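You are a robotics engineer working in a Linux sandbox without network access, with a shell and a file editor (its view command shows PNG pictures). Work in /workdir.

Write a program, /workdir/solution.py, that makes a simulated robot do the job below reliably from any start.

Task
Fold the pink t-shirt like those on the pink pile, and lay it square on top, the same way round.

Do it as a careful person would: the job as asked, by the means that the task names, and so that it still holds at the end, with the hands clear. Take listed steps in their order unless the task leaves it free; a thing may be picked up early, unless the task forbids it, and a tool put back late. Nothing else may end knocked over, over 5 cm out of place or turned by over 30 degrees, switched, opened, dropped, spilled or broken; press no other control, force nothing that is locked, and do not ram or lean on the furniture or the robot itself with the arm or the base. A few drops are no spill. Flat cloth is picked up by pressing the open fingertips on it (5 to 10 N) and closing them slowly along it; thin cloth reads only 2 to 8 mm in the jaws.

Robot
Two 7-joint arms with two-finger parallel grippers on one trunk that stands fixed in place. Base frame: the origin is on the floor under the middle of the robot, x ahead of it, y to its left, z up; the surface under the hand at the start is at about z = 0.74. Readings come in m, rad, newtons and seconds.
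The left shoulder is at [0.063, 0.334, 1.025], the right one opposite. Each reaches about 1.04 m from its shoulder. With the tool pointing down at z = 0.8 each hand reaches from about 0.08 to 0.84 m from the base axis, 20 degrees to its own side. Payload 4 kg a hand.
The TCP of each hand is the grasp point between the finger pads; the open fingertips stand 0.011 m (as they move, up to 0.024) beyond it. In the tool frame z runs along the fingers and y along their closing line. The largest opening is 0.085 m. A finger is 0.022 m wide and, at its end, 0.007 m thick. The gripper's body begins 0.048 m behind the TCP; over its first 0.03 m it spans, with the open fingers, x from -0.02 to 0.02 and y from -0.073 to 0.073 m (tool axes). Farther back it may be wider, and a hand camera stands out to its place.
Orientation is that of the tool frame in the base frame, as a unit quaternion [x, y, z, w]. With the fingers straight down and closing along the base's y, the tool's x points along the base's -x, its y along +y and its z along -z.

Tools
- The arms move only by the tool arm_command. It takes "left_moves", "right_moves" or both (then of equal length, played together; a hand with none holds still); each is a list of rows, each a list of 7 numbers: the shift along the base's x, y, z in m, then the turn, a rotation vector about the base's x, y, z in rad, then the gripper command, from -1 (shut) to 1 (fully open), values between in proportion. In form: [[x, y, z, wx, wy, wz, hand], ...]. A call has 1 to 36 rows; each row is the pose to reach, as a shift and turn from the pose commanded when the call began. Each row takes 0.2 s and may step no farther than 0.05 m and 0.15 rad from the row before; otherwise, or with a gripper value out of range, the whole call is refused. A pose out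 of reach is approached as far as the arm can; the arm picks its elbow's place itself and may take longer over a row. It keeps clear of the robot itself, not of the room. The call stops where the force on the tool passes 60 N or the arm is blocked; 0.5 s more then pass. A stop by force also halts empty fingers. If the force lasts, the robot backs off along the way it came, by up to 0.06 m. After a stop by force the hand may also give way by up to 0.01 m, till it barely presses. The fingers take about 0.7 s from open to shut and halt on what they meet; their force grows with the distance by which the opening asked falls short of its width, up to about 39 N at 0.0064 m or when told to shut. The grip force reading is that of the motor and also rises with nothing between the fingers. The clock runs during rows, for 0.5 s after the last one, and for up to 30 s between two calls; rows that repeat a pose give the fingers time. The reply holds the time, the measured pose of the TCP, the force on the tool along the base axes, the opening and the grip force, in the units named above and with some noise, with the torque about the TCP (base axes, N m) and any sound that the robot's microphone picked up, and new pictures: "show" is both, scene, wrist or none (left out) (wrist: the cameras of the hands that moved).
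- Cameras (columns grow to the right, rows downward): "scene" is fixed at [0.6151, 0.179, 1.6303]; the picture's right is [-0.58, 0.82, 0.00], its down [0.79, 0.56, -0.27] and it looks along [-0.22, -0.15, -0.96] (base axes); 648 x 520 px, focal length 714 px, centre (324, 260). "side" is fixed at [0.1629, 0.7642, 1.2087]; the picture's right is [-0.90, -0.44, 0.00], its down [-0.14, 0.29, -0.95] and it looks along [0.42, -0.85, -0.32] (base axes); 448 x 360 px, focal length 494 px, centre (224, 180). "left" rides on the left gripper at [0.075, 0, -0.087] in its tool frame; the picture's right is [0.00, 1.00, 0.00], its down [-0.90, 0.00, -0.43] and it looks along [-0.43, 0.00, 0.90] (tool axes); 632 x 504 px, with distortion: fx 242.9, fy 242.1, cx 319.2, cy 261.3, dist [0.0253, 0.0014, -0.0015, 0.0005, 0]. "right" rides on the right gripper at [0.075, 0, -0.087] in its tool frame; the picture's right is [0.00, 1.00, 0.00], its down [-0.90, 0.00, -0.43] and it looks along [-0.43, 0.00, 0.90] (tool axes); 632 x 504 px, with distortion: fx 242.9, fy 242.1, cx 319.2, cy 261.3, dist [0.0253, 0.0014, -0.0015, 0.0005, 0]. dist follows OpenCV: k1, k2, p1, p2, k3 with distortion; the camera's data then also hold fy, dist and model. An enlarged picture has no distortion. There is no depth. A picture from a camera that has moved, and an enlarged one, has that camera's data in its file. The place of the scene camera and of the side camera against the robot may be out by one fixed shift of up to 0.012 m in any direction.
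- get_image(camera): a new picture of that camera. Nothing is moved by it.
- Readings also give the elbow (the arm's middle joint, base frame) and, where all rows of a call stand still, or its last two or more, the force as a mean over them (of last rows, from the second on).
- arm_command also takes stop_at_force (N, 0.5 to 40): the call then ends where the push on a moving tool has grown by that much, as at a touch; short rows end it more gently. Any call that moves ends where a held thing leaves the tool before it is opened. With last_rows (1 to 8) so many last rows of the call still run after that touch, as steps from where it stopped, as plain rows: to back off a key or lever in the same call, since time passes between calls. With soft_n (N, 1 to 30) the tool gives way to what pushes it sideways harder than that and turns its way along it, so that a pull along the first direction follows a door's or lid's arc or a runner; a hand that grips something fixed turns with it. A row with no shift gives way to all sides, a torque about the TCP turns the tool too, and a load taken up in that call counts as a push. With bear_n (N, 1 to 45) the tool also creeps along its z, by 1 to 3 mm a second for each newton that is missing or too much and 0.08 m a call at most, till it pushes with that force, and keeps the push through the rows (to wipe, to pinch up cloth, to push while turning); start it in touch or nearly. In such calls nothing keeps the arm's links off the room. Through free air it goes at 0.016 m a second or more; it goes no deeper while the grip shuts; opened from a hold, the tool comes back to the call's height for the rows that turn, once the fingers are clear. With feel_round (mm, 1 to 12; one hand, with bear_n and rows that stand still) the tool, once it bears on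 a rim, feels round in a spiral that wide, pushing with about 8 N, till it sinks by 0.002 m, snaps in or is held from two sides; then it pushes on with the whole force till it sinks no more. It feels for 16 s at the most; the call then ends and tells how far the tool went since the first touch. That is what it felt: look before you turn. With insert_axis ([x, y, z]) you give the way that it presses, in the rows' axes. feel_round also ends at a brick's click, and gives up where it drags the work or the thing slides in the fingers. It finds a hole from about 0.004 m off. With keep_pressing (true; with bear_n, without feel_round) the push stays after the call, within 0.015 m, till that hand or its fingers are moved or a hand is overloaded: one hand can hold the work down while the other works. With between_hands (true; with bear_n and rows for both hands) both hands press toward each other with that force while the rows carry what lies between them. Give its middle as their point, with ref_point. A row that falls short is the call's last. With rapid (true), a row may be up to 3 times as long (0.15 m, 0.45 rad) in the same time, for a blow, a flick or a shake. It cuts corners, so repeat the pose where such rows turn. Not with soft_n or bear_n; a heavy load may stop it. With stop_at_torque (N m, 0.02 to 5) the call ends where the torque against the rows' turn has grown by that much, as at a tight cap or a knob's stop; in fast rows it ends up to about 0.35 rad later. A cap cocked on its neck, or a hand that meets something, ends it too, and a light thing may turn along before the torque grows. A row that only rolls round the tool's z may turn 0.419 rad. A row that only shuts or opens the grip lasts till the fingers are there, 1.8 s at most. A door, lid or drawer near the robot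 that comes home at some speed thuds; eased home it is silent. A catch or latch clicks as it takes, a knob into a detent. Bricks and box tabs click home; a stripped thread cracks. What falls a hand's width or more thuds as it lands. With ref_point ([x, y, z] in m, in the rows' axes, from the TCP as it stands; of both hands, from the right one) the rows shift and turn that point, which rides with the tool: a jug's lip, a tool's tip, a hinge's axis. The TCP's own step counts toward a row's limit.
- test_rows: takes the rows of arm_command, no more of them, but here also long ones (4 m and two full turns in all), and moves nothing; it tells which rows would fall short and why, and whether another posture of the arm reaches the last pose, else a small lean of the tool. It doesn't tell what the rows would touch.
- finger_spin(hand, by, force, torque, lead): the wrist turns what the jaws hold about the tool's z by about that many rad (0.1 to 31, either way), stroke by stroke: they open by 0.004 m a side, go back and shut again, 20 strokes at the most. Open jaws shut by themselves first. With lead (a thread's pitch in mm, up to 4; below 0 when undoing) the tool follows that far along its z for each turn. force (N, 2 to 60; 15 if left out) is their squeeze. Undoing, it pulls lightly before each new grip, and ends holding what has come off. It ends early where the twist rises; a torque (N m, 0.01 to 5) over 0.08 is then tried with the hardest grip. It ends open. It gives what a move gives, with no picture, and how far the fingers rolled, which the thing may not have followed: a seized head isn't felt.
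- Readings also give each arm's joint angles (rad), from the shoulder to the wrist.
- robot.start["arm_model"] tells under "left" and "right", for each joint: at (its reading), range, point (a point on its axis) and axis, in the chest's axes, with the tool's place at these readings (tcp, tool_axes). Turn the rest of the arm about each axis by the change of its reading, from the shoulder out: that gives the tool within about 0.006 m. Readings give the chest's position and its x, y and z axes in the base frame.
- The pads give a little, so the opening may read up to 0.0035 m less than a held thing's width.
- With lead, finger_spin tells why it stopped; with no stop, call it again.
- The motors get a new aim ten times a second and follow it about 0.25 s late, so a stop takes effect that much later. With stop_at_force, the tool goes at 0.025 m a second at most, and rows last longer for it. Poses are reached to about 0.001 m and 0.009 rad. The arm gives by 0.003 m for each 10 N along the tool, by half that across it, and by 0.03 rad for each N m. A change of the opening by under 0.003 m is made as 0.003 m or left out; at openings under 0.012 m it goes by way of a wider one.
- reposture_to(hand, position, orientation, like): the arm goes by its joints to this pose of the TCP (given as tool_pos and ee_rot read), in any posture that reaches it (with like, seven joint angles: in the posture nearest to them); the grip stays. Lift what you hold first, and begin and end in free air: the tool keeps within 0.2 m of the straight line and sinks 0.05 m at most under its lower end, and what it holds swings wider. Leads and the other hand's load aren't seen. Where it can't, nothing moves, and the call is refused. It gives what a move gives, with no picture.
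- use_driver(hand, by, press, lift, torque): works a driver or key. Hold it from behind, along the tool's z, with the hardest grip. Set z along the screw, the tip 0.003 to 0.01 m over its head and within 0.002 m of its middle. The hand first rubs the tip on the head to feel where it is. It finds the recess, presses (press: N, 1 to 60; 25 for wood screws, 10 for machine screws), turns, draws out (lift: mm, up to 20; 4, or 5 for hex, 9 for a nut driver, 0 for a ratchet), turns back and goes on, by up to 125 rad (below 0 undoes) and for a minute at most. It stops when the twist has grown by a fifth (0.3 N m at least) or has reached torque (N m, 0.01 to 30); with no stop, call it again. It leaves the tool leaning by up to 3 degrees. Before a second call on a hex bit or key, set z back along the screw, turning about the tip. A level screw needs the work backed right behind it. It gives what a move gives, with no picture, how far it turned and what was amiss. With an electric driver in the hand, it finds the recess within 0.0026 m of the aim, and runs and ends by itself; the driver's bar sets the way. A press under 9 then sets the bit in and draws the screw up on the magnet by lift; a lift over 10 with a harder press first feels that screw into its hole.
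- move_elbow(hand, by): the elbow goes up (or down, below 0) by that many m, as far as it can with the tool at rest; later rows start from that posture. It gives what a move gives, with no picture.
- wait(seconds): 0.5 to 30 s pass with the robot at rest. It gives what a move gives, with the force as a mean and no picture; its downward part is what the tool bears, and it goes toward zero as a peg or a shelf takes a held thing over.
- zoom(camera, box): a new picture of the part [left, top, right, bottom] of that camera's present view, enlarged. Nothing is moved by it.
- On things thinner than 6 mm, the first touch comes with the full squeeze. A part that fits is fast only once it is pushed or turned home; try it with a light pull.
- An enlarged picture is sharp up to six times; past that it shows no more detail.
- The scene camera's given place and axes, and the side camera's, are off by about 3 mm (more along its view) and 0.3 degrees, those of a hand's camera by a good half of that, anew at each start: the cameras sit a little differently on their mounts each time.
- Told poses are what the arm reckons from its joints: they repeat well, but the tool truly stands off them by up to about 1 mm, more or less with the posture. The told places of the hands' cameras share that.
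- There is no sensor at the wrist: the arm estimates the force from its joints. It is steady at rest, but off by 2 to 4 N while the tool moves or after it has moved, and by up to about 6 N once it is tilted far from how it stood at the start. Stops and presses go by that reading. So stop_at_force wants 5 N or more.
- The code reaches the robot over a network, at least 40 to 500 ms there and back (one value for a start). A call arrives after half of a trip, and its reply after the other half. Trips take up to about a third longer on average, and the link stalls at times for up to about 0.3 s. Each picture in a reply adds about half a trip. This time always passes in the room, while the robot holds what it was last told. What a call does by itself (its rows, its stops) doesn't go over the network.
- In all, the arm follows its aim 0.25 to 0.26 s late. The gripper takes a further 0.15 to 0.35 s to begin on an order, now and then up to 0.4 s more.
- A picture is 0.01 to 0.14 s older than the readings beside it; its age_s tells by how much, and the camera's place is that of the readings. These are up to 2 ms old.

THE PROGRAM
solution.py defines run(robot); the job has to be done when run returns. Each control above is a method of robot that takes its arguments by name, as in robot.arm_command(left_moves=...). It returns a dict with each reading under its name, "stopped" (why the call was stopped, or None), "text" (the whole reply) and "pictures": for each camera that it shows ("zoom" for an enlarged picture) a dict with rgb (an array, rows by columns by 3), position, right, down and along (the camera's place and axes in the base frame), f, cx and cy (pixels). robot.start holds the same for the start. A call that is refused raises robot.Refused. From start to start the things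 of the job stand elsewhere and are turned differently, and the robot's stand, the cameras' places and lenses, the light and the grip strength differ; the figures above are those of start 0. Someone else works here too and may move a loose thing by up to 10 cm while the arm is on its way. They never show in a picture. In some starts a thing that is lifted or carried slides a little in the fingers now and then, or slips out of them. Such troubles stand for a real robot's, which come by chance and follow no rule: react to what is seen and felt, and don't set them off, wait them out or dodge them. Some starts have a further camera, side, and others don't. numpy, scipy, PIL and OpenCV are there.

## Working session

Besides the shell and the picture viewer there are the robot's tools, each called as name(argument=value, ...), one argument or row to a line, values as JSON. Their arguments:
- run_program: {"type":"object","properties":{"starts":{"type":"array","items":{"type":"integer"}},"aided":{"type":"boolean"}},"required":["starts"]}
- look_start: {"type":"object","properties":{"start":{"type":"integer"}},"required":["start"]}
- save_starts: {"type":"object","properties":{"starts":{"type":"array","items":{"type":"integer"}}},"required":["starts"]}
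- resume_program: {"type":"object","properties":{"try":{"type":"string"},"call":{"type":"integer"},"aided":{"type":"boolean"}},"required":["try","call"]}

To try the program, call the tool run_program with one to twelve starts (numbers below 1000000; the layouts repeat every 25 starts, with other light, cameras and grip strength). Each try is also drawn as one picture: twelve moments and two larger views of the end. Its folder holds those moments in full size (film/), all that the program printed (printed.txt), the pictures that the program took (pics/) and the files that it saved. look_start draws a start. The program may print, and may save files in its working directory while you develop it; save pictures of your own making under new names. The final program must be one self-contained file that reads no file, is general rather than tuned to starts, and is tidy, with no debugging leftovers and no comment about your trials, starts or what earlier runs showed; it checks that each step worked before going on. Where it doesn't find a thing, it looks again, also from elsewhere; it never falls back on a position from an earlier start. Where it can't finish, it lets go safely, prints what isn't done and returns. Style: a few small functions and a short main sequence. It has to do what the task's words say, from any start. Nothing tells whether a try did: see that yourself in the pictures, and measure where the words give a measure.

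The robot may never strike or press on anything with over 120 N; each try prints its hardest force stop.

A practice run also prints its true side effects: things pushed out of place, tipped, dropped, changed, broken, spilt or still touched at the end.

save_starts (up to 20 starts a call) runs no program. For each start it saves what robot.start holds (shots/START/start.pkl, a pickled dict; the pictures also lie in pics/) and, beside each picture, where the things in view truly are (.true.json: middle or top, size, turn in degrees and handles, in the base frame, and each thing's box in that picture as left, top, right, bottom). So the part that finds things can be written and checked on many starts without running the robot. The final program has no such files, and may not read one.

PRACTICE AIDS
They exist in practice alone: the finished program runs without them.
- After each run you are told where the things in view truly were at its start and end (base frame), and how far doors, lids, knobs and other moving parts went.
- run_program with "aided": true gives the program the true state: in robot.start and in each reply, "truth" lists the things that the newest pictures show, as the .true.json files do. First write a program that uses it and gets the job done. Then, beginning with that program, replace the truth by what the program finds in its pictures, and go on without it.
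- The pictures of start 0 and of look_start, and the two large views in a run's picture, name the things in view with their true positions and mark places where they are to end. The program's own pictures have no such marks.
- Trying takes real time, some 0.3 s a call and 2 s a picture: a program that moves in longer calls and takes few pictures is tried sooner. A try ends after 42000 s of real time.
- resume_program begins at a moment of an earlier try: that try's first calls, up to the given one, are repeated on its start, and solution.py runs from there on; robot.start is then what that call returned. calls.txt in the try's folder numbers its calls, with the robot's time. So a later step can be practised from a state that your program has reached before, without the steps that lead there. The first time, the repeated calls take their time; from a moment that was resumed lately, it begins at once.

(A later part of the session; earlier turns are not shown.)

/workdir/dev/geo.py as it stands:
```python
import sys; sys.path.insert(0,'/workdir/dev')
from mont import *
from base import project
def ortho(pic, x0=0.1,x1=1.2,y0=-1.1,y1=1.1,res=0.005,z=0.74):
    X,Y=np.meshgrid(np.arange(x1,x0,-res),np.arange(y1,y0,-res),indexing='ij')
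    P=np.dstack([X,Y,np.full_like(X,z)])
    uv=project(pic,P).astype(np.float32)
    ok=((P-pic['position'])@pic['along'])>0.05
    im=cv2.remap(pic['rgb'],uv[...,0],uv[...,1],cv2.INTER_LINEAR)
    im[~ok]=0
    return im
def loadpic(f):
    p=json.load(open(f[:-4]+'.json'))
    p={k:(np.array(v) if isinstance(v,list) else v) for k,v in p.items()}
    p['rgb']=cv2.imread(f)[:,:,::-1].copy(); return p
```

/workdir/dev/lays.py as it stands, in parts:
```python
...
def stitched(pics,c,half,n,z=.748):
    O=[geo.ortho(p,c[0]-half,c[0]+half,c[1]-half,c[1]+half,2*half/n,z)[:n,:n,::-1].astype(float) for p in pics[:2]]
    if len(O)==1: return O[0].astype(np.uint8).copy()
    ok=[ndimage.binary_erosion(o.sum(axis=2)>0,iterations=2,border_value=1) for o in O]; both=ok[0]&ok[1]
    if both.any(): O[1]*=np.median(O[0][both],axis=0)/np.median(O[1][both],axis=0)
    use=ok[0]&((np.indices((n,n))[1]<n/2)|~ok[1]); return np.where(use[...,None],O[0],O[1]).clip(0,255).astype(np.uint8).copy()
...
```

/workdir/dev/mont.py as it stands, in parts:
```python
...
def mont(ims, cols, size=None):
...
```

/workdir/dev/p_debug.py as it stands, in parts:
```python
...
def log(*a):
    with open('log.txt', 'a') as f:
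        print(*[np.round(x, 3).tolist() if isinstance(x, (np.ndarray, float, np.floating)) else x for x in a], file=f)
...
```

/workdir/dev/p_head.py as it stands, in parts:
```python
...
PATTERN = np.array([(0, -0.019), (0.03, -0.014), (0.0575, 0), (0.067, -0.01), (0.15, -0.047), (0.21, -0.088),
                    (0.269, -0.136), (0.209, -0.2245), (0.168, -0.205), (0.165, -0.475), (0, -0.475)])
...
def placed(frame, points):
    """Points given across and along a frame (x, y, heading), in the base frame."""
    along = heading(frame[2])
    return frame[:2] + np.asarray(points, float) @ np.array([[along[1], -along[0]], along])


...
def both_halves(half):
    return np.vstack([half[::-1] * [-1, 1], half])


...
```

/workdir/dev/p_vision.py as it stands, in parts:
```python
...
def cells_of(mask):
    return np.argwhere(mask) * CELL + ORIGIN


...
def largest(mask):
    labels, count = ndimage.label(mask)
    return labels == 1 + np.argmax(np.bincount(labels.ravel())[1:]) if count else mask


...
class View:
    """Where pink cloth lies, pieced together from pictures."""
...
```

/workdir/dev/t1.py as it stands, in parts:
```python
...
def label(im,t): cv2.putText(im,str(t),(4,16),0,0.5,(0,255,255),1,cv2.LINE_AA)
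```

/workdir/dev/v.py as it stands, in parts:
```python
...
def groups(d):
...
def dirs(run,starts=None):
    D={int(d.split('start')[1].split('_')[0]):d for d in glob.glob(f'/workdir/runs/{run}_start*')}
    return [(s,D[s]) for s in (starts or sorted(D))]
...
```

View /workdir/tmp/b.png

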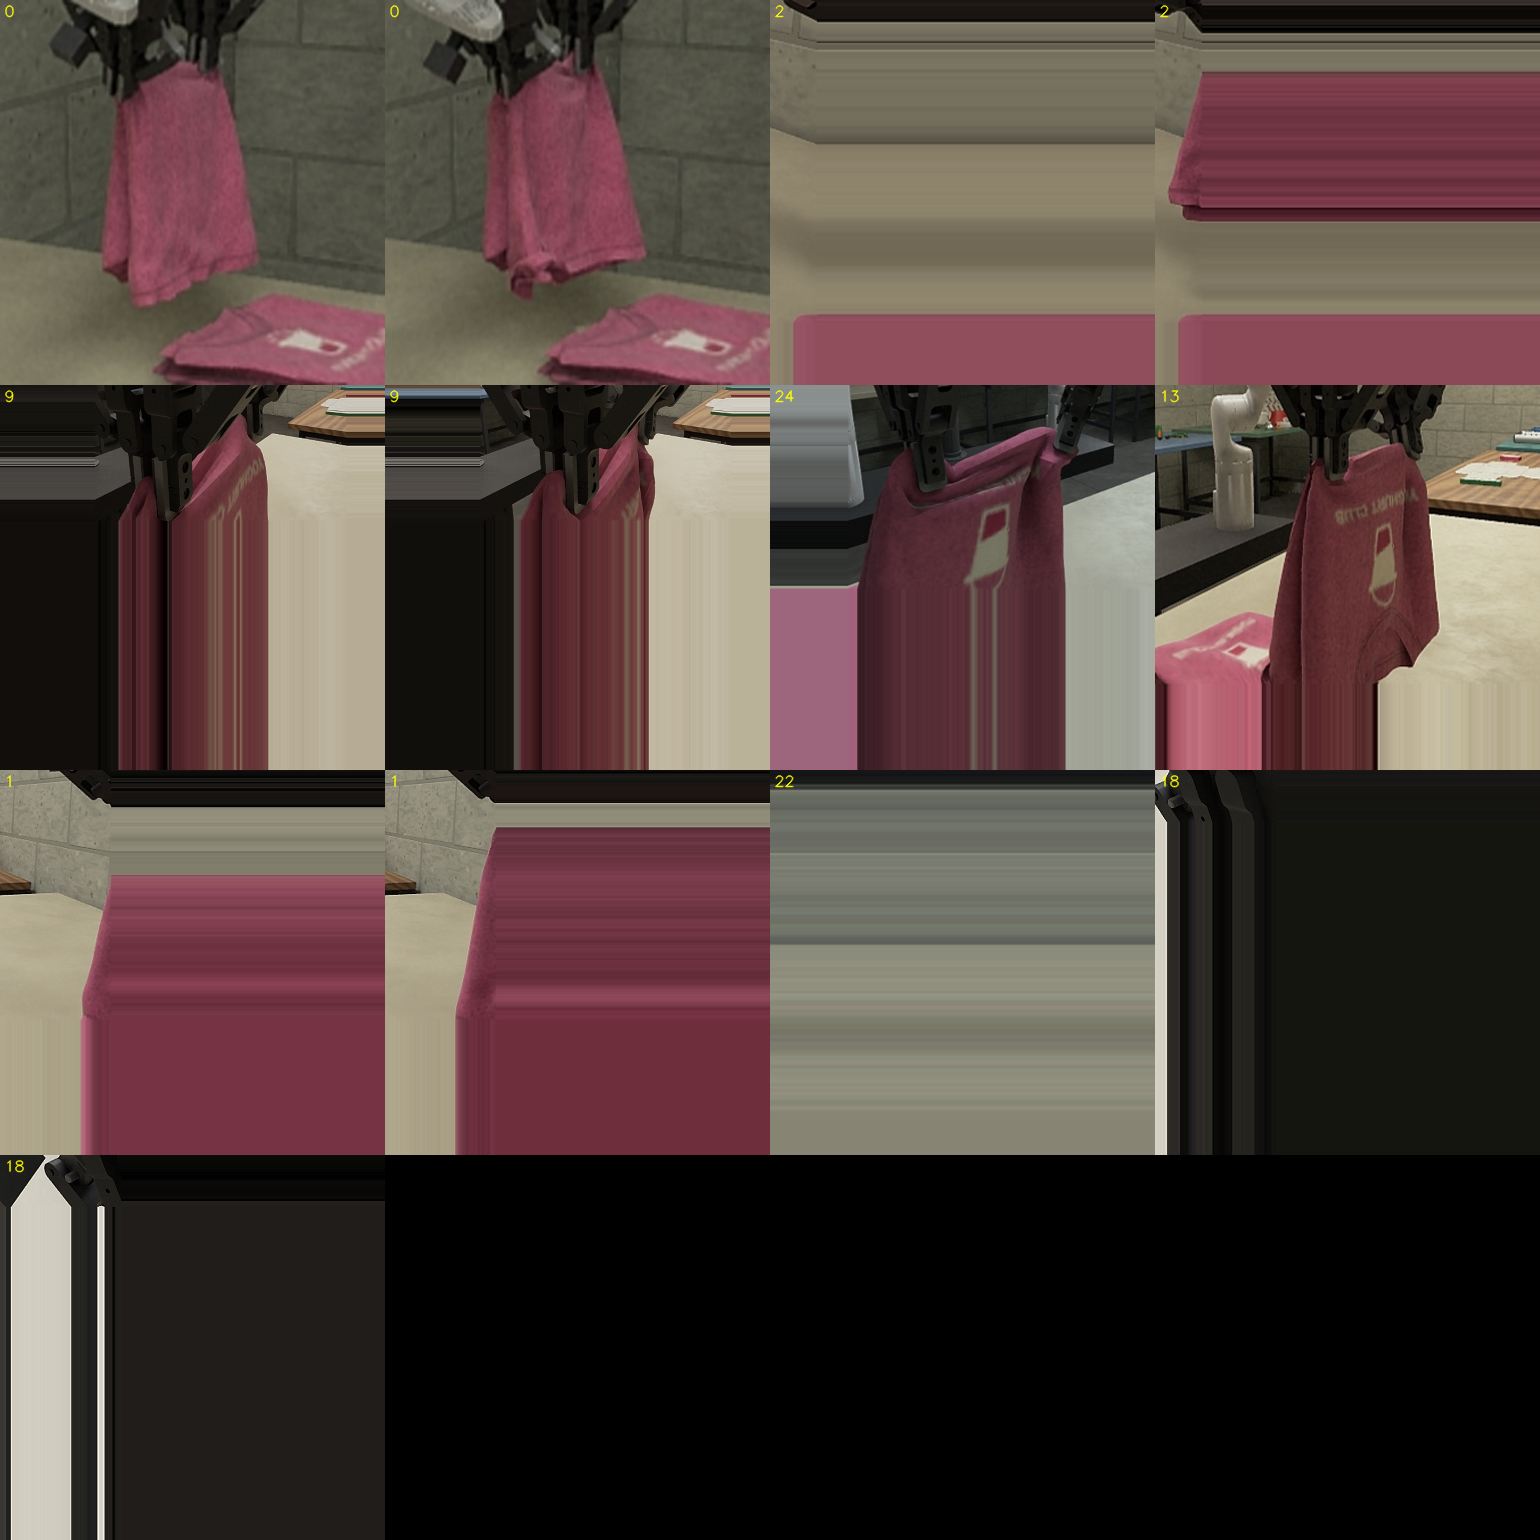

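```bash
cd /workdir && for s in 1 7; do echo == $s; awk '/^stack/{n++} n==1' runs/014_start$s/log.txt | grep -v truth | sed -E 's/real=[0-9]+ //' | cut -c1-420 | head -9; done; for s in 0 1 2 4 5 7 9 11 13 18 22 24; do echo "== $s"; awk '/forced redo/{n++} n>=1' runs/014_start$s/log.txt | grep -E "^(state|middle|setback|shoulder|gap|REPOS)" | sed -E 's/^state \[[^]]*\]/S/; s/^middle.*/shake/; s/^shoulder hang.*/HANG/; s/^REPOS.*/R/; s/True/F/; s/False/b/' | tr '\n' ';' | cut -c1-900; echo; done
```

```text
== 1
stack -1.534
#109 t=231.6 rows=31 | l:[0.5597, -0.2852, 1.0434] F[3.2, -0.3, -0.7] w0.0065 e[0.23, 0.04, 1.28] q [1.1, 0.9, 0.8, 0.7, 2.2, -1.2, -2.4] | r:[0.612, -0.4318, 1.0451] F[0.1, 2.2, -0.8] w0.006 e[0.3, -0.4, 1.36] q [-0.3, 0.6, -0.1, 1.0, 0.1, 1.5, -1.1] 
#110 get_image {'camera': 'side'}
#111 get_image {'camera': 'scene'}
#112 t=238.3 rows=13 | l:[0.3686, -0.3465, 0.8584] F[2.7, -1.6, -2.0] w0.0065 e[0.02, -0.04, 0.83] q [1.7, 2.1, 2.6, 1.5, 0.9, -1.5, -2.7] | r:[0.4081, -0.5011, 0.8575] F[1.2, 2.7, 0.6] w0.006 e[0.09, -0.54, 1.39] q [-1.4, 0.5, -0.7, 2.3, -0.7, 0.2, 0.2]  NOTE left hand out of reach, approached as far as the arm can: row 11 (row 11: the arm would meet the robot's body; short by 0.017 m and 0.07 rad)
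#113 t=239.5 rows=1 | l:[0.3688, -0.3464, 0.8585] F[2.6, -1.1, -2.0] w0.0245 e[0.02, -0.04, 0.83] q [1.7, 2.1, 2.6, 1.5, 0.9, -1.5, -2.7] | r:[0.4086, -0.5012, 0.8578] F[0.4, 2.0, 1.0] w0.024 e[0.09, -0.54, 1.39] q [-1.4, 0.5, -0.7, 2.3, -0.7, 0.2, 0.2] 
#114 t=240.6 rows=2 | l:[0.3448, -0.326, 0.9227] F[3.5, 0.4, -1.9] w0.0245 e[0.02, -0.05, 0.85] q [1.7, 2.0, 2.7, 1.6, 0.9, -1.7, -2.6] | r:[0.3879, -0.5086, 0.9317] F[0.6, 1.6, -0.6] w0.024 e[0.06, -0.44, 1.43] q [-1.5, 0.3, -0.7, 2.2, -0.6, 0.6, 0.1] 
#115 t=244.8 rows=14 rapid | l:[0.4207, -0.1133, 1.1239] F[1.8, -0.1, -2.9] w0.0852 e[0.16, 0.01, 1.28] q [1.3, 0.9, 1.6, 0.7, 2.0, -2.1, -2.0] | r:[0.4323, -0.489, 1.1248] F[1.2, 1.2, -0.6] w0.0852 e[0.12, -0.48, 1.41] q [-1.1, 0.4, -1.1, 1.3, 0.4, 1.6, 1.6] 
#116 move_elbow {'hand': 'left', 'by': np.float64(0.10281488601738718)}
== 7
stack 1.518
#101 t=231.1 rows=32 | l:[0.5987, -0.1666, 1.0423] F[-1.6, -1.0, -0.1] w0.0064 e[0.28, 0.14, 1.33] q [0.7, 0.8, 0.1, 0.8, -0.3, 1.1, -2.0] | r:[0.5844, -0.2987, 1.0449] F[-0.3, 2.7, -1.4] w0.0069 e[0.3, -0.54, 1.3] q [-0.7, 0.9, -1.5, 1.3, 0.8, 1.5, 0.8] 
#102 get_image {'camera': 'side'}
#103 get_image {'camera': 'scene'}
#104 t=235.6 rows=20 | l:[0.4285, -0.1442, 0.8874] F[0.6, -0.5, 2.5] w0.006 e[0.04, 0.05, 1.33] q [1.7, 0.7, 0.8, 2.0, -0.5, -0.0, -2.1] | r:[0.413, -0.2761, 0.8891] F[0.7, 1.3, -0.7] w0.0069 e[0.16, -0.56, 1.36] q [-1.1, 0.7, -1.4, 2.5, 1.9, 0.4, -0.4]  NOTE left hand out of reach, approached as far as the arm can: row 11 (row 11: the arm would meet the robot's body; short by 0.01 m and 0.035 rad) NOTE right hand ou
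#105 t=237.1 rows=1 | l:[0.4286, -0.1442, 0.8874] F[0.8, 0.0, 2.7] w0.0352 e[0.04, 0.05, 1.33] q [1.7, 0.7, 0.8, 2.0, -0.5, -0.0, -2.1] | r:[0.4132, -0.2759, 0.8891] F[0.6, 0.7, -0.8] w0.0357 e[0.16, -0.56, 1.36] q [-1.1, 0.7, -1.4, 2.5, 1.9, 0.4, -0.4] 
#106 t=242.1 rows=3 | l:[0.4028, -0.1318, 0.9557] F[-1.1, 0.5, -0.1] w0.0352 e[0.1, 0.15, 1.4] q [1.4, 0.4, 0.3, 2.0, -1.8, -0.4, -0.6] | r:[0.3942, -0.2943, 0.9586] F[-0.4, 1.1, 0.7] w0.0357 e[0.04, -0.71, 1.2] q [-1.6, 1.2, -1.8, 2.4, 1.0, 0.6, 0.6] 
#107 t=247.0 rows=16 rapid | l:[0.4308, 0.0482, 1.115] F[-1.4, 0.1, -0.2] w0.0851 e[0.4, 0.33, 1.27] q [0.0, 1.0, -1.9, 1.2, -2.0, -2.0, 3.1] | r:[0.4523, -0.3007, 1.1246] F[-1.4, 0.1, -1.3] w0.0851 e[0.24, -0.5, 1.36] q [-0.7, 0.7, -1.6, 1.3, 0.6, 1.8, 0.8]  NOTE left hand out of reach, approached as far as the arm can: row 16 (row 16: joint 6, 7 at its end (1 is at the shoulder); short by 0.014 m and 0.175 rad)
#108 move_elbow {'hand': 'left', 'by': np.float64(0.17637807258799196)}
== 0
setback forced redo;S 0.01 0.044 0.0 b;shake;gap 0.375;S 0.009 0.101 0.0 b;shake;gap 0.47;S 0.004 0.109 0.122 b;HANG;S 0.005 0.172 1.0 b;R;R;R;

== 1
setback forced redo;S 0.01 0.042 0.0 b;shake;gap 0.474;S 0.006 0.117 0.0 b;HANG;S 0.006 0.173 1.0 b;R;

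== 2
setback forced redo;S 0.01 0.047 0.0 b;shake;gap 0.47;S 0.005 0.107 0.0 b;HANG;S 0.006 0.171 1.0 b;

== 4
setback forced redo;S 0.01 0.036 0.0 b;shake;setback the fingers closed on nothing;S 0.01 0.046 0.0 b;shake;setback the fingers closed on nothing;

== 5
setback forced redo;S 0.011 0.044 0.0 b;shake;gap 0.381;S 0.007 0.073 0.0 b;HANG;setback a corner of the t-shirt is not where it belongs;S 0.008 0.083 0.0 b;shake;gap 0.47;S 0.008 0.054 0.0 b;shake;gap 0.22;S 0.009 0.057 0.0 b;shake;gap 0.471;S 0.005 0.116 0.195 F;HANG;S 0.008 0.121 0.0 b;shake;gap 0.474;S 0.006 0.099 0.0 F;setback an edge of the t-shirt is not where it belongs;

== 7
setback forced redo;S 0.011 0.039 0.0 b;shake;gap 0.47;S 0.005 0.103 0.098 F;HANG;S 0.009 0.127 0.098 b;shake;gap 0.47;S 0.01 0.077 0.0 b;shake;gap 0.47;S 0.005 0.133 0.341 F;HANG;R;setback a hand did not get where it was sent;S 0.005 0.134 0.341 F;HANG;S 0.008 0.136 0.0 b;shake;gap 0.473;S 0.006 0.107 0.0 F;setback an edge of the t-shirt is not where it belongs;

== 9
setback forced redo;S 0.01 0.049 0.0 b;shake;gap 0.469;S 0.005 0.108 0.0 F;HANG;S 0.009 0.135 0.0 b;shake;gap 0.47;S 0.005 0.107 0.098 b;HANG;S 0.005 0.169 0.976 b;R;R;R;

== 11
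setback forced redo;S 0.01 0.044 0.0 b;shake;gap 0.413;S 0.007 0.09 0.0 F;setback an edge of the t-shirt is not where it belongs;S 0.007 0.091 0.0 F;setback an edge of the t-shirt is not where it belongs;

== 13
setback forced redo;S 0.009 0.043 0.0 b;shake;gap 0.472;S 0.008 0.099 0.22 F;shake;gap 0.279;S 0.01 0.071 0.0 b;shake;gap 0.474;S 0.007 0.108 0.0 F;HANG;S 0.009 0.123 0.183 b;shake;gap 0.47;S 0.01 0.056 0.0 b;shake;gap 0.471;S 0.005 0.11 0.0 F;HANG;R;S 0.009 0.129 0.0 b;shake;gap 0.47;S 0.01 0.073 0.061 b;shake;gap 0.231;S 0.01 0.078 0.0 F;shake;gap 0.208;setback the t-shirt would not lie flat;S 0.01 0.061 0.0 b;shake;gap 0.469;S 0.009 0.085 0.0 b;shake;gap 0.472;S 0.009 0.098 0.0 b;shake;gap 0.219;S 0.01 0.055 0.0 b;shake;gap 0.47;S 0.008 0.127 0.098 b;shake;gap 0.473;S 0.01 0.088 0.0 b;shake;gap 0.47;S 0.009 0.097 0.122 b;shake;gap 0.47;S 0.008 0.127 0.085 b;shake;gap 0.471;S 0.005 0.123 0.134 F;HANG;S 0.009 0.135 0.085 b;shake;gap 0.47;setback the t-shirt would not lie flat;

== 18
setback forced redo;S 0.011 0.043 0.0 b;shake;gap 0.471;S 0.005 0.108 0.0 b;HANG;S 0.006 0.171 1.0 b;

== 22
setback forced redo;S 0.01 0.045 0.0 b;shake;gap 0.31;S 0.009 0.071 0.0 b;shake;gap 0.47;S 0.005 0.107 0.146 F;HANG;S 0.009 0.1 0.061 b;shake;gap 0.47;S 0.009 0.085 0.0 F;shake;gap 0.355;S 0.009 0.077 0.0 b;shake;gap 0.19;S 0.01 0.052 0.0 b;shake;gap 0.47;S 0.005 0.097 0.0 F;HANG;setback a corner of the t-shirt is not where it belongs;S 0.009 0.091 0.0 b;shake;gap 0.47;S 0.01 0.06 0.0 b;shake;gap 0.473;S 0.005 0.124 0.232 F;HANG;S 0.009 0.133 0.0 b;shake;gap 0.461;S 0.004 0.123 0.22 F;HANG;S 0.009 0.137 0.0 b;shake;gap 0.466;S 0.006 0.103 0.0 F;HANG;R;R;setback the t-shirt slipped or caught on the way;

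== 24
setback forced redo;S 0.01 0.051 0.0 b;shake;gap 0.38;S 0.009 0.089 0.0 b;shake;gap 0.47;S 0.004 0.105 0.061 F;HANG;S 0.009 0.129 0.207 b;shake;gap 0.47;S 0.009 0.07 0.0 F;shake;gap 0.387;S 0.01 0.083 0.0 b;shake;gap 0.261;S 0.01 0.057 0.0 b;shake;gap 0.47;S 0.007 0.067 0.0 F;HANG;R;setback a hand did not get where it was sent;S 0.007 0.066 0.0 F;HANG;R;setback a hand did not get where it was sent;
```

```bash
cd /workdir && cat dev/lays.py | head -60; for s in 7 9 24 13; do echo == $s; awk '/forced redo/{n++} n>=1' runs/014_start$s/log.txt | grep -E "^(state|plan|shoulder|hem)" | grep -A4 "True" | cut -c1-100 | head -6; done; grep -hE "^(state|plan|shoulder)" runs/014_start{0,9}/log.txt | head -5
```

```text
"""python3 dev/lays.py RUN [starts] : the looks after each diagonal lay, cached as masks"""
from v import *
import geo,pickle
def stitched(pics,c,half,n,z=.748):
    O=[geo.ortho(p,c[0]-half,c[0]+half,c[1]-half,c[1]+half,2*half/n,z)[:n,:n,::-1].astype(float) for p in pics[:2]]
    if len(O)==1: return O[0].astype(np.uint8).copy()
    ok=[ndimage.binary_erosion(o.sum(axis=2)>0,iterations=2,border_value=1) for o in O]; both=ok[0]&ok[1]
    if both.any(): O[1]*=np.median(O[0][both],axis=0)/np.median(O[1][both],axis=0)
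    use=ok[0]&((np.indices((n,n))[1]<n/2)|~ok[1]); return np.where(use[...,None],O[0],O[1]).clip(0,255).astype(np.uint8).copy()
def looks_after(d,marker):
    """picture groups that follow each log line that begins with marker"""
    L=open(d+'/log.txt').read(); out=[]; G=groups(d); F=[f for g in G for f in g]
    for m in re.finditer('^'+marker,L,re.M):
        k=len(re.findall(r"get_image \{'camera': '(?:left|right)'",L[:m.start()]))
        g=[g for g in G if F.index(g[0])>=k and len(g)>1]
        if g: out.append((g[0],L[m.start():]))
    return out
if __name__=='__main__':
    run=sys.argv[1]; starts=[int(s) for s in sys.argv[2].split(',')] if len(sys.argv)>2 and sys.argv[2] else None
    ims=[]; half=.34; n=310
    for s,d in dirs(run,starts):
        L=open(d+'/log.txt').read(); pile=np.array(eval(re.search(r'^pile (\[[^]]*\])',L,re.M).group(1)))
        for g,rest in looks_after(d,'gap'):
            pics=[loadpic(f) for f in g]; v=View(pics,.745,pile); m=largest(v.cloth)
            c=(cells_of(m).min(axis=0)+cells_of(m).max(axis=0))/2
            im=stitched(pics,c,half,n); name=f'{run}_{s}_{os.path.basename(g[0])[:3]}'
            t=re.search(r'truth (\[\[.*?\]\]) (\[.*?\])',rest)
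            truth=(np.array(eval(t.group(1))),np.array(eval(t.group(2)))) if t else None
            os.makedirs('/workdir/cache',exist_ok=True)
            pickle.dump(dict(mask=m,printed=v.printed,im=im,c=c,half=half,truth=truth,files=g,pile=pile),open(f'/workdir/cache/lay_{name}.pkl','wb'))
            px=lambda P:np.round((np.array([c[1]+half,c[0]+half])-np.asarray(P)[...,1::-1])*n/2/half).astype(np.int32)
            st=re.search(r'^state (\[.*?\])',rest,re.M)
            if st: cv2.polylines(im,[px(placed(np.array(eval(st.group(1))),both_halves(PATTERN)))],False,(0,255,0),1)
            if truth:
                for k,p in enumerate([*truth[0],truth[1]]): cv2.putText(im,'0123N'[k],tuple(map(int,px(p)+(-4,4))),0,.45,(255,255,0),1)
            label(im,name[4:]); ims.append(im)
    cv2.imwrite('/workdir/tmp/a.png',mont(ims,5))
== 7
state [0.59, -0.033, -0.861] 0.005 0.103 0.098 True
plan 2.5969998836517334 [0.748, 0.18, 0.0] ('right', 'left')
shoulder hang [0.189, -0.09] turn -2.291
hem [[0.133, -0.329], [-0.167, -0.291]]
state [0.338, 0.317, 2.415] 0.009 0.127 0.098 False
--
== 9
state [0.621, -0.061, -0.641] 0.005 0.108 0.0 True
plan 3.382999897003174 [0.838, 0.06, 0.0] ('right', 'left')
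shoulder hang [0.189, -0.09] turn -2.505
hem [[0.085, -0.325], [-0.215, -0.263]]
state [0.622, -0.069, -1.197] 0.009 0.135 0.0 False
== 24
state [0.68, -0.109, -0.76] 0.004 0.105 0.061 True
plan 3.874000072479248 [0.898, 0.06, 0.0] ('right', 'left')
shoulder hang [0.189, -0.09] turn -2.379
hem [[0.083, -0.333], [-0.211, -0.271]]
state [0.477, 0.237, 2.391] 0.009 0.129 0.207 False
state [0.439, 0.078, 3.045] 0.009 0.07 0.0 True
== 13
state [0.466, 0.356, 1.116] 0.008 0.099 0.22 True
state [0.591, 0.131, -0.488] 0.01 0.071 0.0 False
state [0.563, -0.046, -0.869] 0.007 0.108 0.0 True
plan 2.742000102996826 [0.798, 0.14, 0.0] ('right', 'left')
shoulder hang [0.189, -0.09] turn -2.316
hem [[0.157, -0.329], [-0.149, -0.317]]
state [0.615, -0.031, -2.395] 0.011 0.036 0.0 False
state [0.655, 0.236, 0.753] 0.003 0.115 0.134 False
plan 0.8790000081062317 [0.848, 0.12, 0.0] ('left', 'right')
shoulder hang [-0.189, -0.09] turn -0.751
state [0.855, 0.119, 0.012] 0.005 0.179 1.0 False
```

```bash
cd /workdir && cat > dev/st.py <<'E'
"""python3 dev/st.py RUN starts [from] : the look before each 'state' line, with the fitted outline and truth"""
from lays import *
run=sys.argv[1]; starts=[int(s) for s in sys.argv[2].split(',')]; a,b=[int(x) for x in sys.argv[3].split(':')] if len(sys.argv)>3 else (0,99)
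ims=[]; half=.36; n=260 if len(sys.argv)<5 else int(sys.argv[4])
for s,d in dirs(run,starts):
    L=open(d+'/log.txt').read(); G=groups(d); F=[f for g in G for f in g]; redo=max(0,L.find('forced redo'))
    for j,m in list(enumerate(x for x in re.finditer(r'^state (\[.*?\]) (\S+) (\S+) (\S+) (\S+)',L,re.M) if x.start()>redo))[a:b]:
        k=len(re.findall(r"get_image \{'camera': '(?:left|right)'",L[:m.start()])); pile=np.array(eval(re.findall(r'^pile (\[[^]]*\])',L[:m.start()],re.M)[-1]))
        g=[g for g in G if F.index(g[0])<k][-1]; pics=[loadpic(f) for f in g]; v=View(pics,.745,pile); mk=largest(v.cloth)
        c=(cells_of(mk).min(axis=0)+cells_of(mk).max(axis=0))/2; im=stitched(pics,c,half,n)
        px=lambda P:np.round((np.array([c[1]+half,c[0]+half])-np.asarray(P)[...,1::-1])*n/2/half).astype(np.int32)
        if float(m.group(2))<=.008: cv2.polylines(im,[px(placed(np.array(eval(m.group(1))),both_halves(PATTERN[:8])))],False,(0,255,0),1)
        t=re.findall(r'truth (\[\[.*?\]\]) (\[.*?\])',L[:m.start()])
        if t:
            for q,p in enumerate([*eval(t[-1][0]),eval(t[-1][1])]): cv2.putText(im,'0123N'[q],tuple(map(int,px(p)+(-4,4))),0,.45,(255,255,0),1)
        label(im,f'{s}.{j} {m.group(2)} {m.group(5)[0]}'); ims.append(im)
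cv2.imwrite('/workdir/tmp/a.png',mont(ims,1560//n))
E
python3 dev/st.py 014 7,9,24,22 0:6
```

```text
(no output)
```

View /workdir/tmp/a.png

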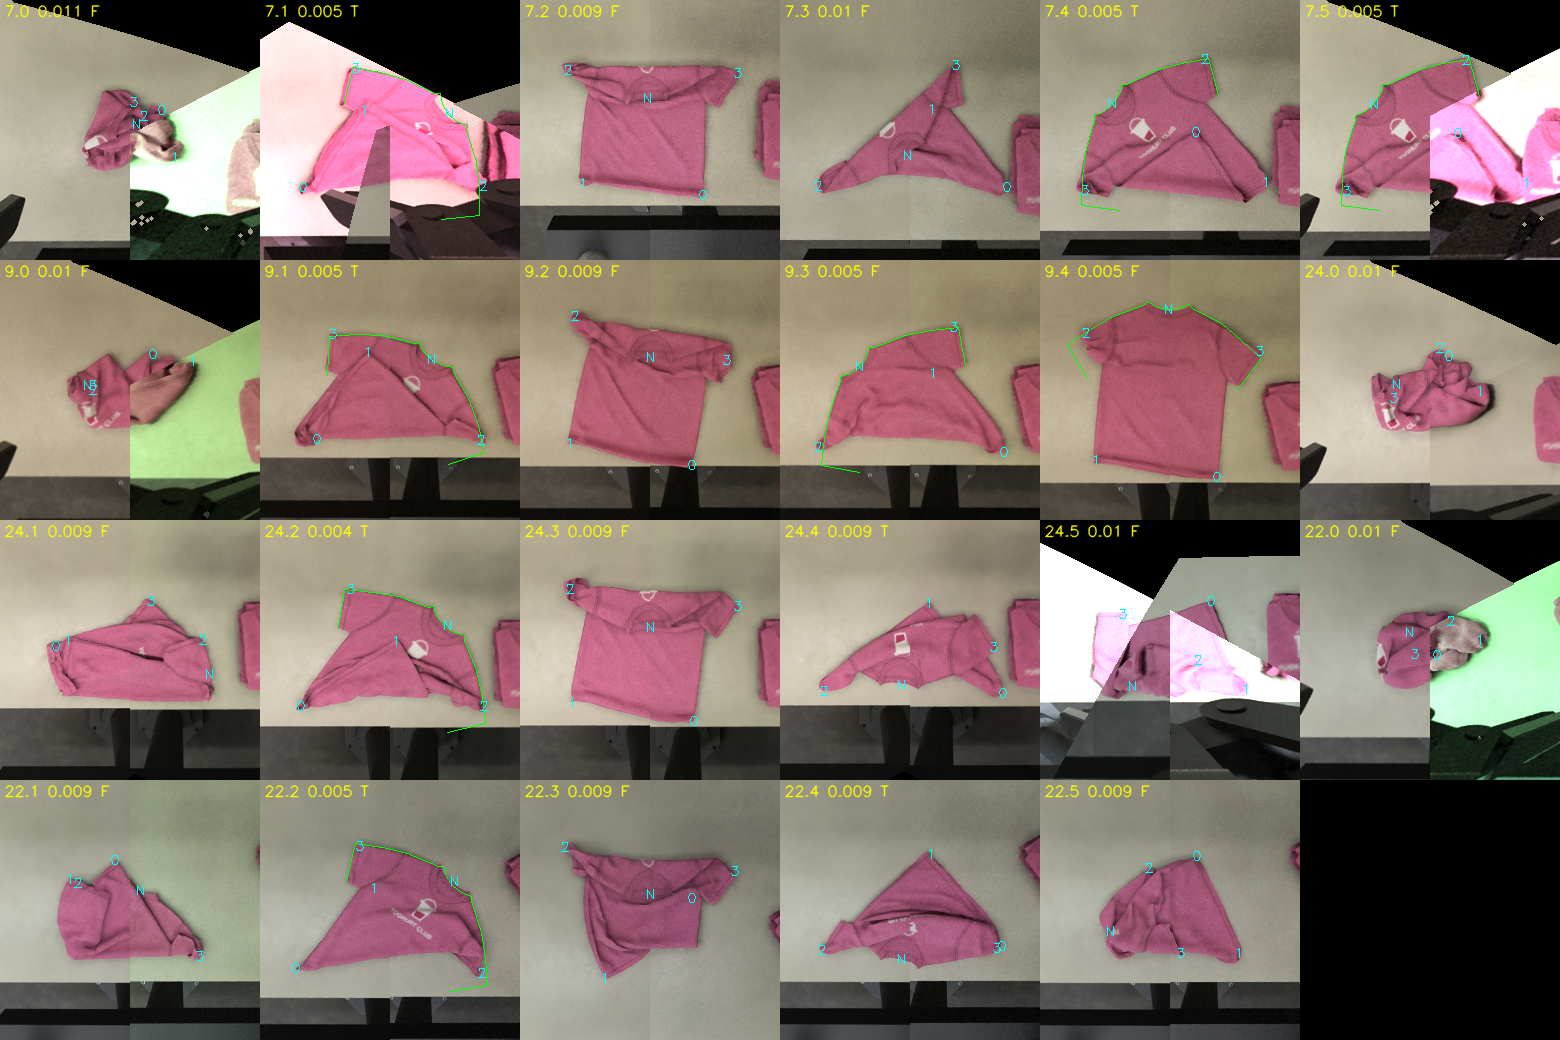

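```bash
cd /workdir && awk '/forced redo/{n++} n>=1' runs/014_start4/log.txt | grep -A9 "^middle" | grep -v get_image | sed -E 's/real=[0-9]+ //; s/ e\[[^]]*\]//g' | cut -c1-210 | head -24; for s in 7 24; do echo == $s; grep -B14 "did not get" runs/014_start$s/log.txt | grep -E "^#|^plan|^shoulder" | sed -E 's/real=[0-9]+ //; s/F\[[^]]*\] //g' | cut -c1-400 | head -7; done; python3 dev/st.py 014 4,5,11,13 0:6
```

```text
middle [0.6, -0.12] tip [0.628, -0.2] -1.173 -1.0
#156 t=360.3 rows=1 rapid | r:[0.4198, -0.6208, 1.1058] F[0.4, -1.7, 0.6] w0.0851 q [-0.4, 0.4, 0.5, 1.2, -0.2, 1.6, 0.2] 
#157 t=362.0 rows=4 rapid | l:[0.6273, -0.2007, 0.8365] F[0.4, -0.4, -4.2] w0.0401 q [0.6, 1.2, -0.4, 0.5, 0.2, 1.2, 0.4] 
#158 t=363.4 rows=2 | l:[0.6321, -0.2049, 0.7819] F[-0.6, 0.7, -0.7] w0.0401 q [0.6, 1.2, -0.4, 0.6, 0.2, 1.0, 0.4] 
#159 t=369.6 rows=3 bear_n | l:[0.6358, -0.2121, 0.768] F[-1.6, 1.7, 6.6] w0.0036 q [0.6, 1.3, -0.4, 0.6, 0.2, 1.0, 0.4] 
#160 t=372.4 rows=10 rapid | l:[0.6375, -0.2487, 1.2942] F[2.1, -1.0, -1.6] w0.0032 q [0.4, 0.7, -0.8, 0.7, 0.3, 0.7, 1.4] 
#161 t=377.4 rows=17 | l:[0.5753, 0.3034, 0.8951] F[-0.4, -2.1, -1.6] w0.0032 q [-0.3, 0.7, -0.6, 1.5, 0.4, 1.1, 1.8] | r:[0.5908, -0.1375, 1.1657] F[0.0, -0.5, -0.3] w0.0851 q [0.4, 0.6, 0.1, 0.6, -0.1, 1.8, 0
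   truth [[0.603, 0.428, 0.603], [0.58, 0.317, 0.861], [0.538, 0.449, 0.632], [0.578, 0.212, 0.45]] [0.527, 0.372, 0.478] 0.15 0.911 [[0.461, 0.319, 0.452], [0.578, 0.212, 0.45], [0.657, 0.313, 0.558], [0.531, 
far end [0.62, 0.142] [-0.336, 0.942]
--
middle [0.6, -0.12] tip [0.618, -0.076] 0.0 1.0
#188 t=424.3 rows=1 rapid | r:[0.42, -0.6203, 1.1051] F[-0.2, -0.7, 0.1] w0.0851 q [-0.3, 0.4, 0.5, 1.2, -0.2, 1.6, 0.2] 
#189 t=426.0 rows=4 rapid | l:[0.6193, -0.0775, 0.8466] F[-1.5, 1.6, 2.5] w0.0405 q [0.6, 1.1, -0.1, 0.6, 0.1, 1.4, -0.7] 
#190 t=427.4 rows=3 | l:[0.6193, -0.0778, 0.775] F[-1.3, 1.0, 6.6] w0.0405 q [0.6, 1.2, -0.1, 0.7, 0.1, 1.3, -0.7] 
#191 t=430.6 rows=3 bear_n | l:[0.6196, -0.0784, 0.776] F[-2.3, -0.7, 5.5] w0.0036 q [0.6, 1.2, -0.1, 0.7, 0.1, 1.3, -0.7] 
#192 t=433.7 rows=11 rapid | l:[0.6379, -0.2496, 1.2958] F[0.9, -2.7, -0.6] w0.0032 q [0.6, 0.6, -0.2, 0.7, -0.4, 0.7, -1.5] 
#193 t=438.7 rows=17 | l:[0.5755, 0.3047, 0.894] F[-3.3, 0.2, -1.0] w0.0029 q [0.1, 0.6, 0.0, 1.5, -0.0, 1.0, -1.0] | r:[0.5905, -0.1367, 1.1645] F[-0.7, -1.0, 1.9] w0.0851 q [0.4, 0.6, 0.2, 0.7, -0.1, 1.8, 0.1
   truth [[0.592, 0.352, 0.743], [0.521, 0.339, 0.693], [0.566, 0.338, 0.702], [0.642, 0.293, 0.517]] [0.588, 0.256, 0.631] 0.11 0.885 [[0.484, 0.328, 0.717], [0.481, 0.275, 0.778], [0.632, 0.272, 0.527], [0.66
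far end [0.63, 0.144] [-0.302, 0.953]
== 7
#223 reposture_to {'hand': 'right', 'position': [0.42, -0.62, 1.1045], 'orientation': [0.955336489125606, -0.29552020666133955, 0.0, 0.0], 'like': [-0.68, 0.4, 0.0, 1.25, 0.0, 1.5, 0.0]}
#224 t=519.0 rows=11 rapid | l:[0.6933, 0.1247, 0.8449] w0.04 e[0.39, 0.19, 1.25] q [0.4, 1.0, 0.4, 0.9, -0.4, 1.2, 1.2] | r:[0.3825, 0.364, 0.8493] w0.04 e[0.04, 0.03, 1.25] q [1.6, 1.0, 0.6, 1.4, 0.6, 0.1, -1.4]  NOTE right hand out of reach, approached as far as the arm can: row 11 (row 11: the arm would meet the other arm; short by 0.022 m and 0.035 rad)
== 24
#306 reposture_to {'hand': 'left', 'position': [0.42, 0.62, 1.1045], 'orientation': [0.955336489125606, 0.29552020666133955, 0.0, 0.0], 'like': [-0.68, 0.4, 0.0, 1.25, 0.0, 1.5, 0.0]}
#307 t=728.3 rows=9 rapid | l:[0.4112, -0.1352, 0.8708] w0.0402 e[0.19, 0.0, 1.25] q [1.2, 1.0, -0.2, 1.2, 0.9, 1.5, -2.3] | r:[0.5873, 0.1561, 0.8456] w0.0402 e[0.48, -0.32, 1.06] q [0.1, 1.5, -1.7, 1.3, 1.5, 1.1, -0.0]  NOTE left hand out of reach, approached as far as the arm can: row 9 (row 9: the arm would meet the other arm; short by 0.089 m and 0.087 rad)
#308 move_elbow {'hand': 'right', 'by': np.float64(0.2536479703509755)}
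#331 reposture_to {'hand': 'right', 'position': [0.42, -0.62, 1.1045], 'orientation': [0.955336489125606, -0.29552020666133955, 0.0, 0.0], 'like': [-0.68, 0.4, 0.0, 1.25, 0.0, 1.5, 0.0]}
#332 t=778.0 rows=11 rapid | l:[0.411, -0.2053, 0.8889] w0.0402 e[0.1, -0.06, 1.18] q [1.5, 1.2, 0.5, 0.7, 0.3, 1.5, -1.8] | r:[0.538, -0.066, 0.921] w0.0402 e[0.31, -0.36, 1.36] q [-0.1, 0.7, -0.6, 1.6, -0.1, 0.8, 0.6]  NOTE right hand out of reach, approached as far as the arm can: row 8 (row 8: the arm would meet the other arm; short by 0.008 m and 0.017 rad)
```

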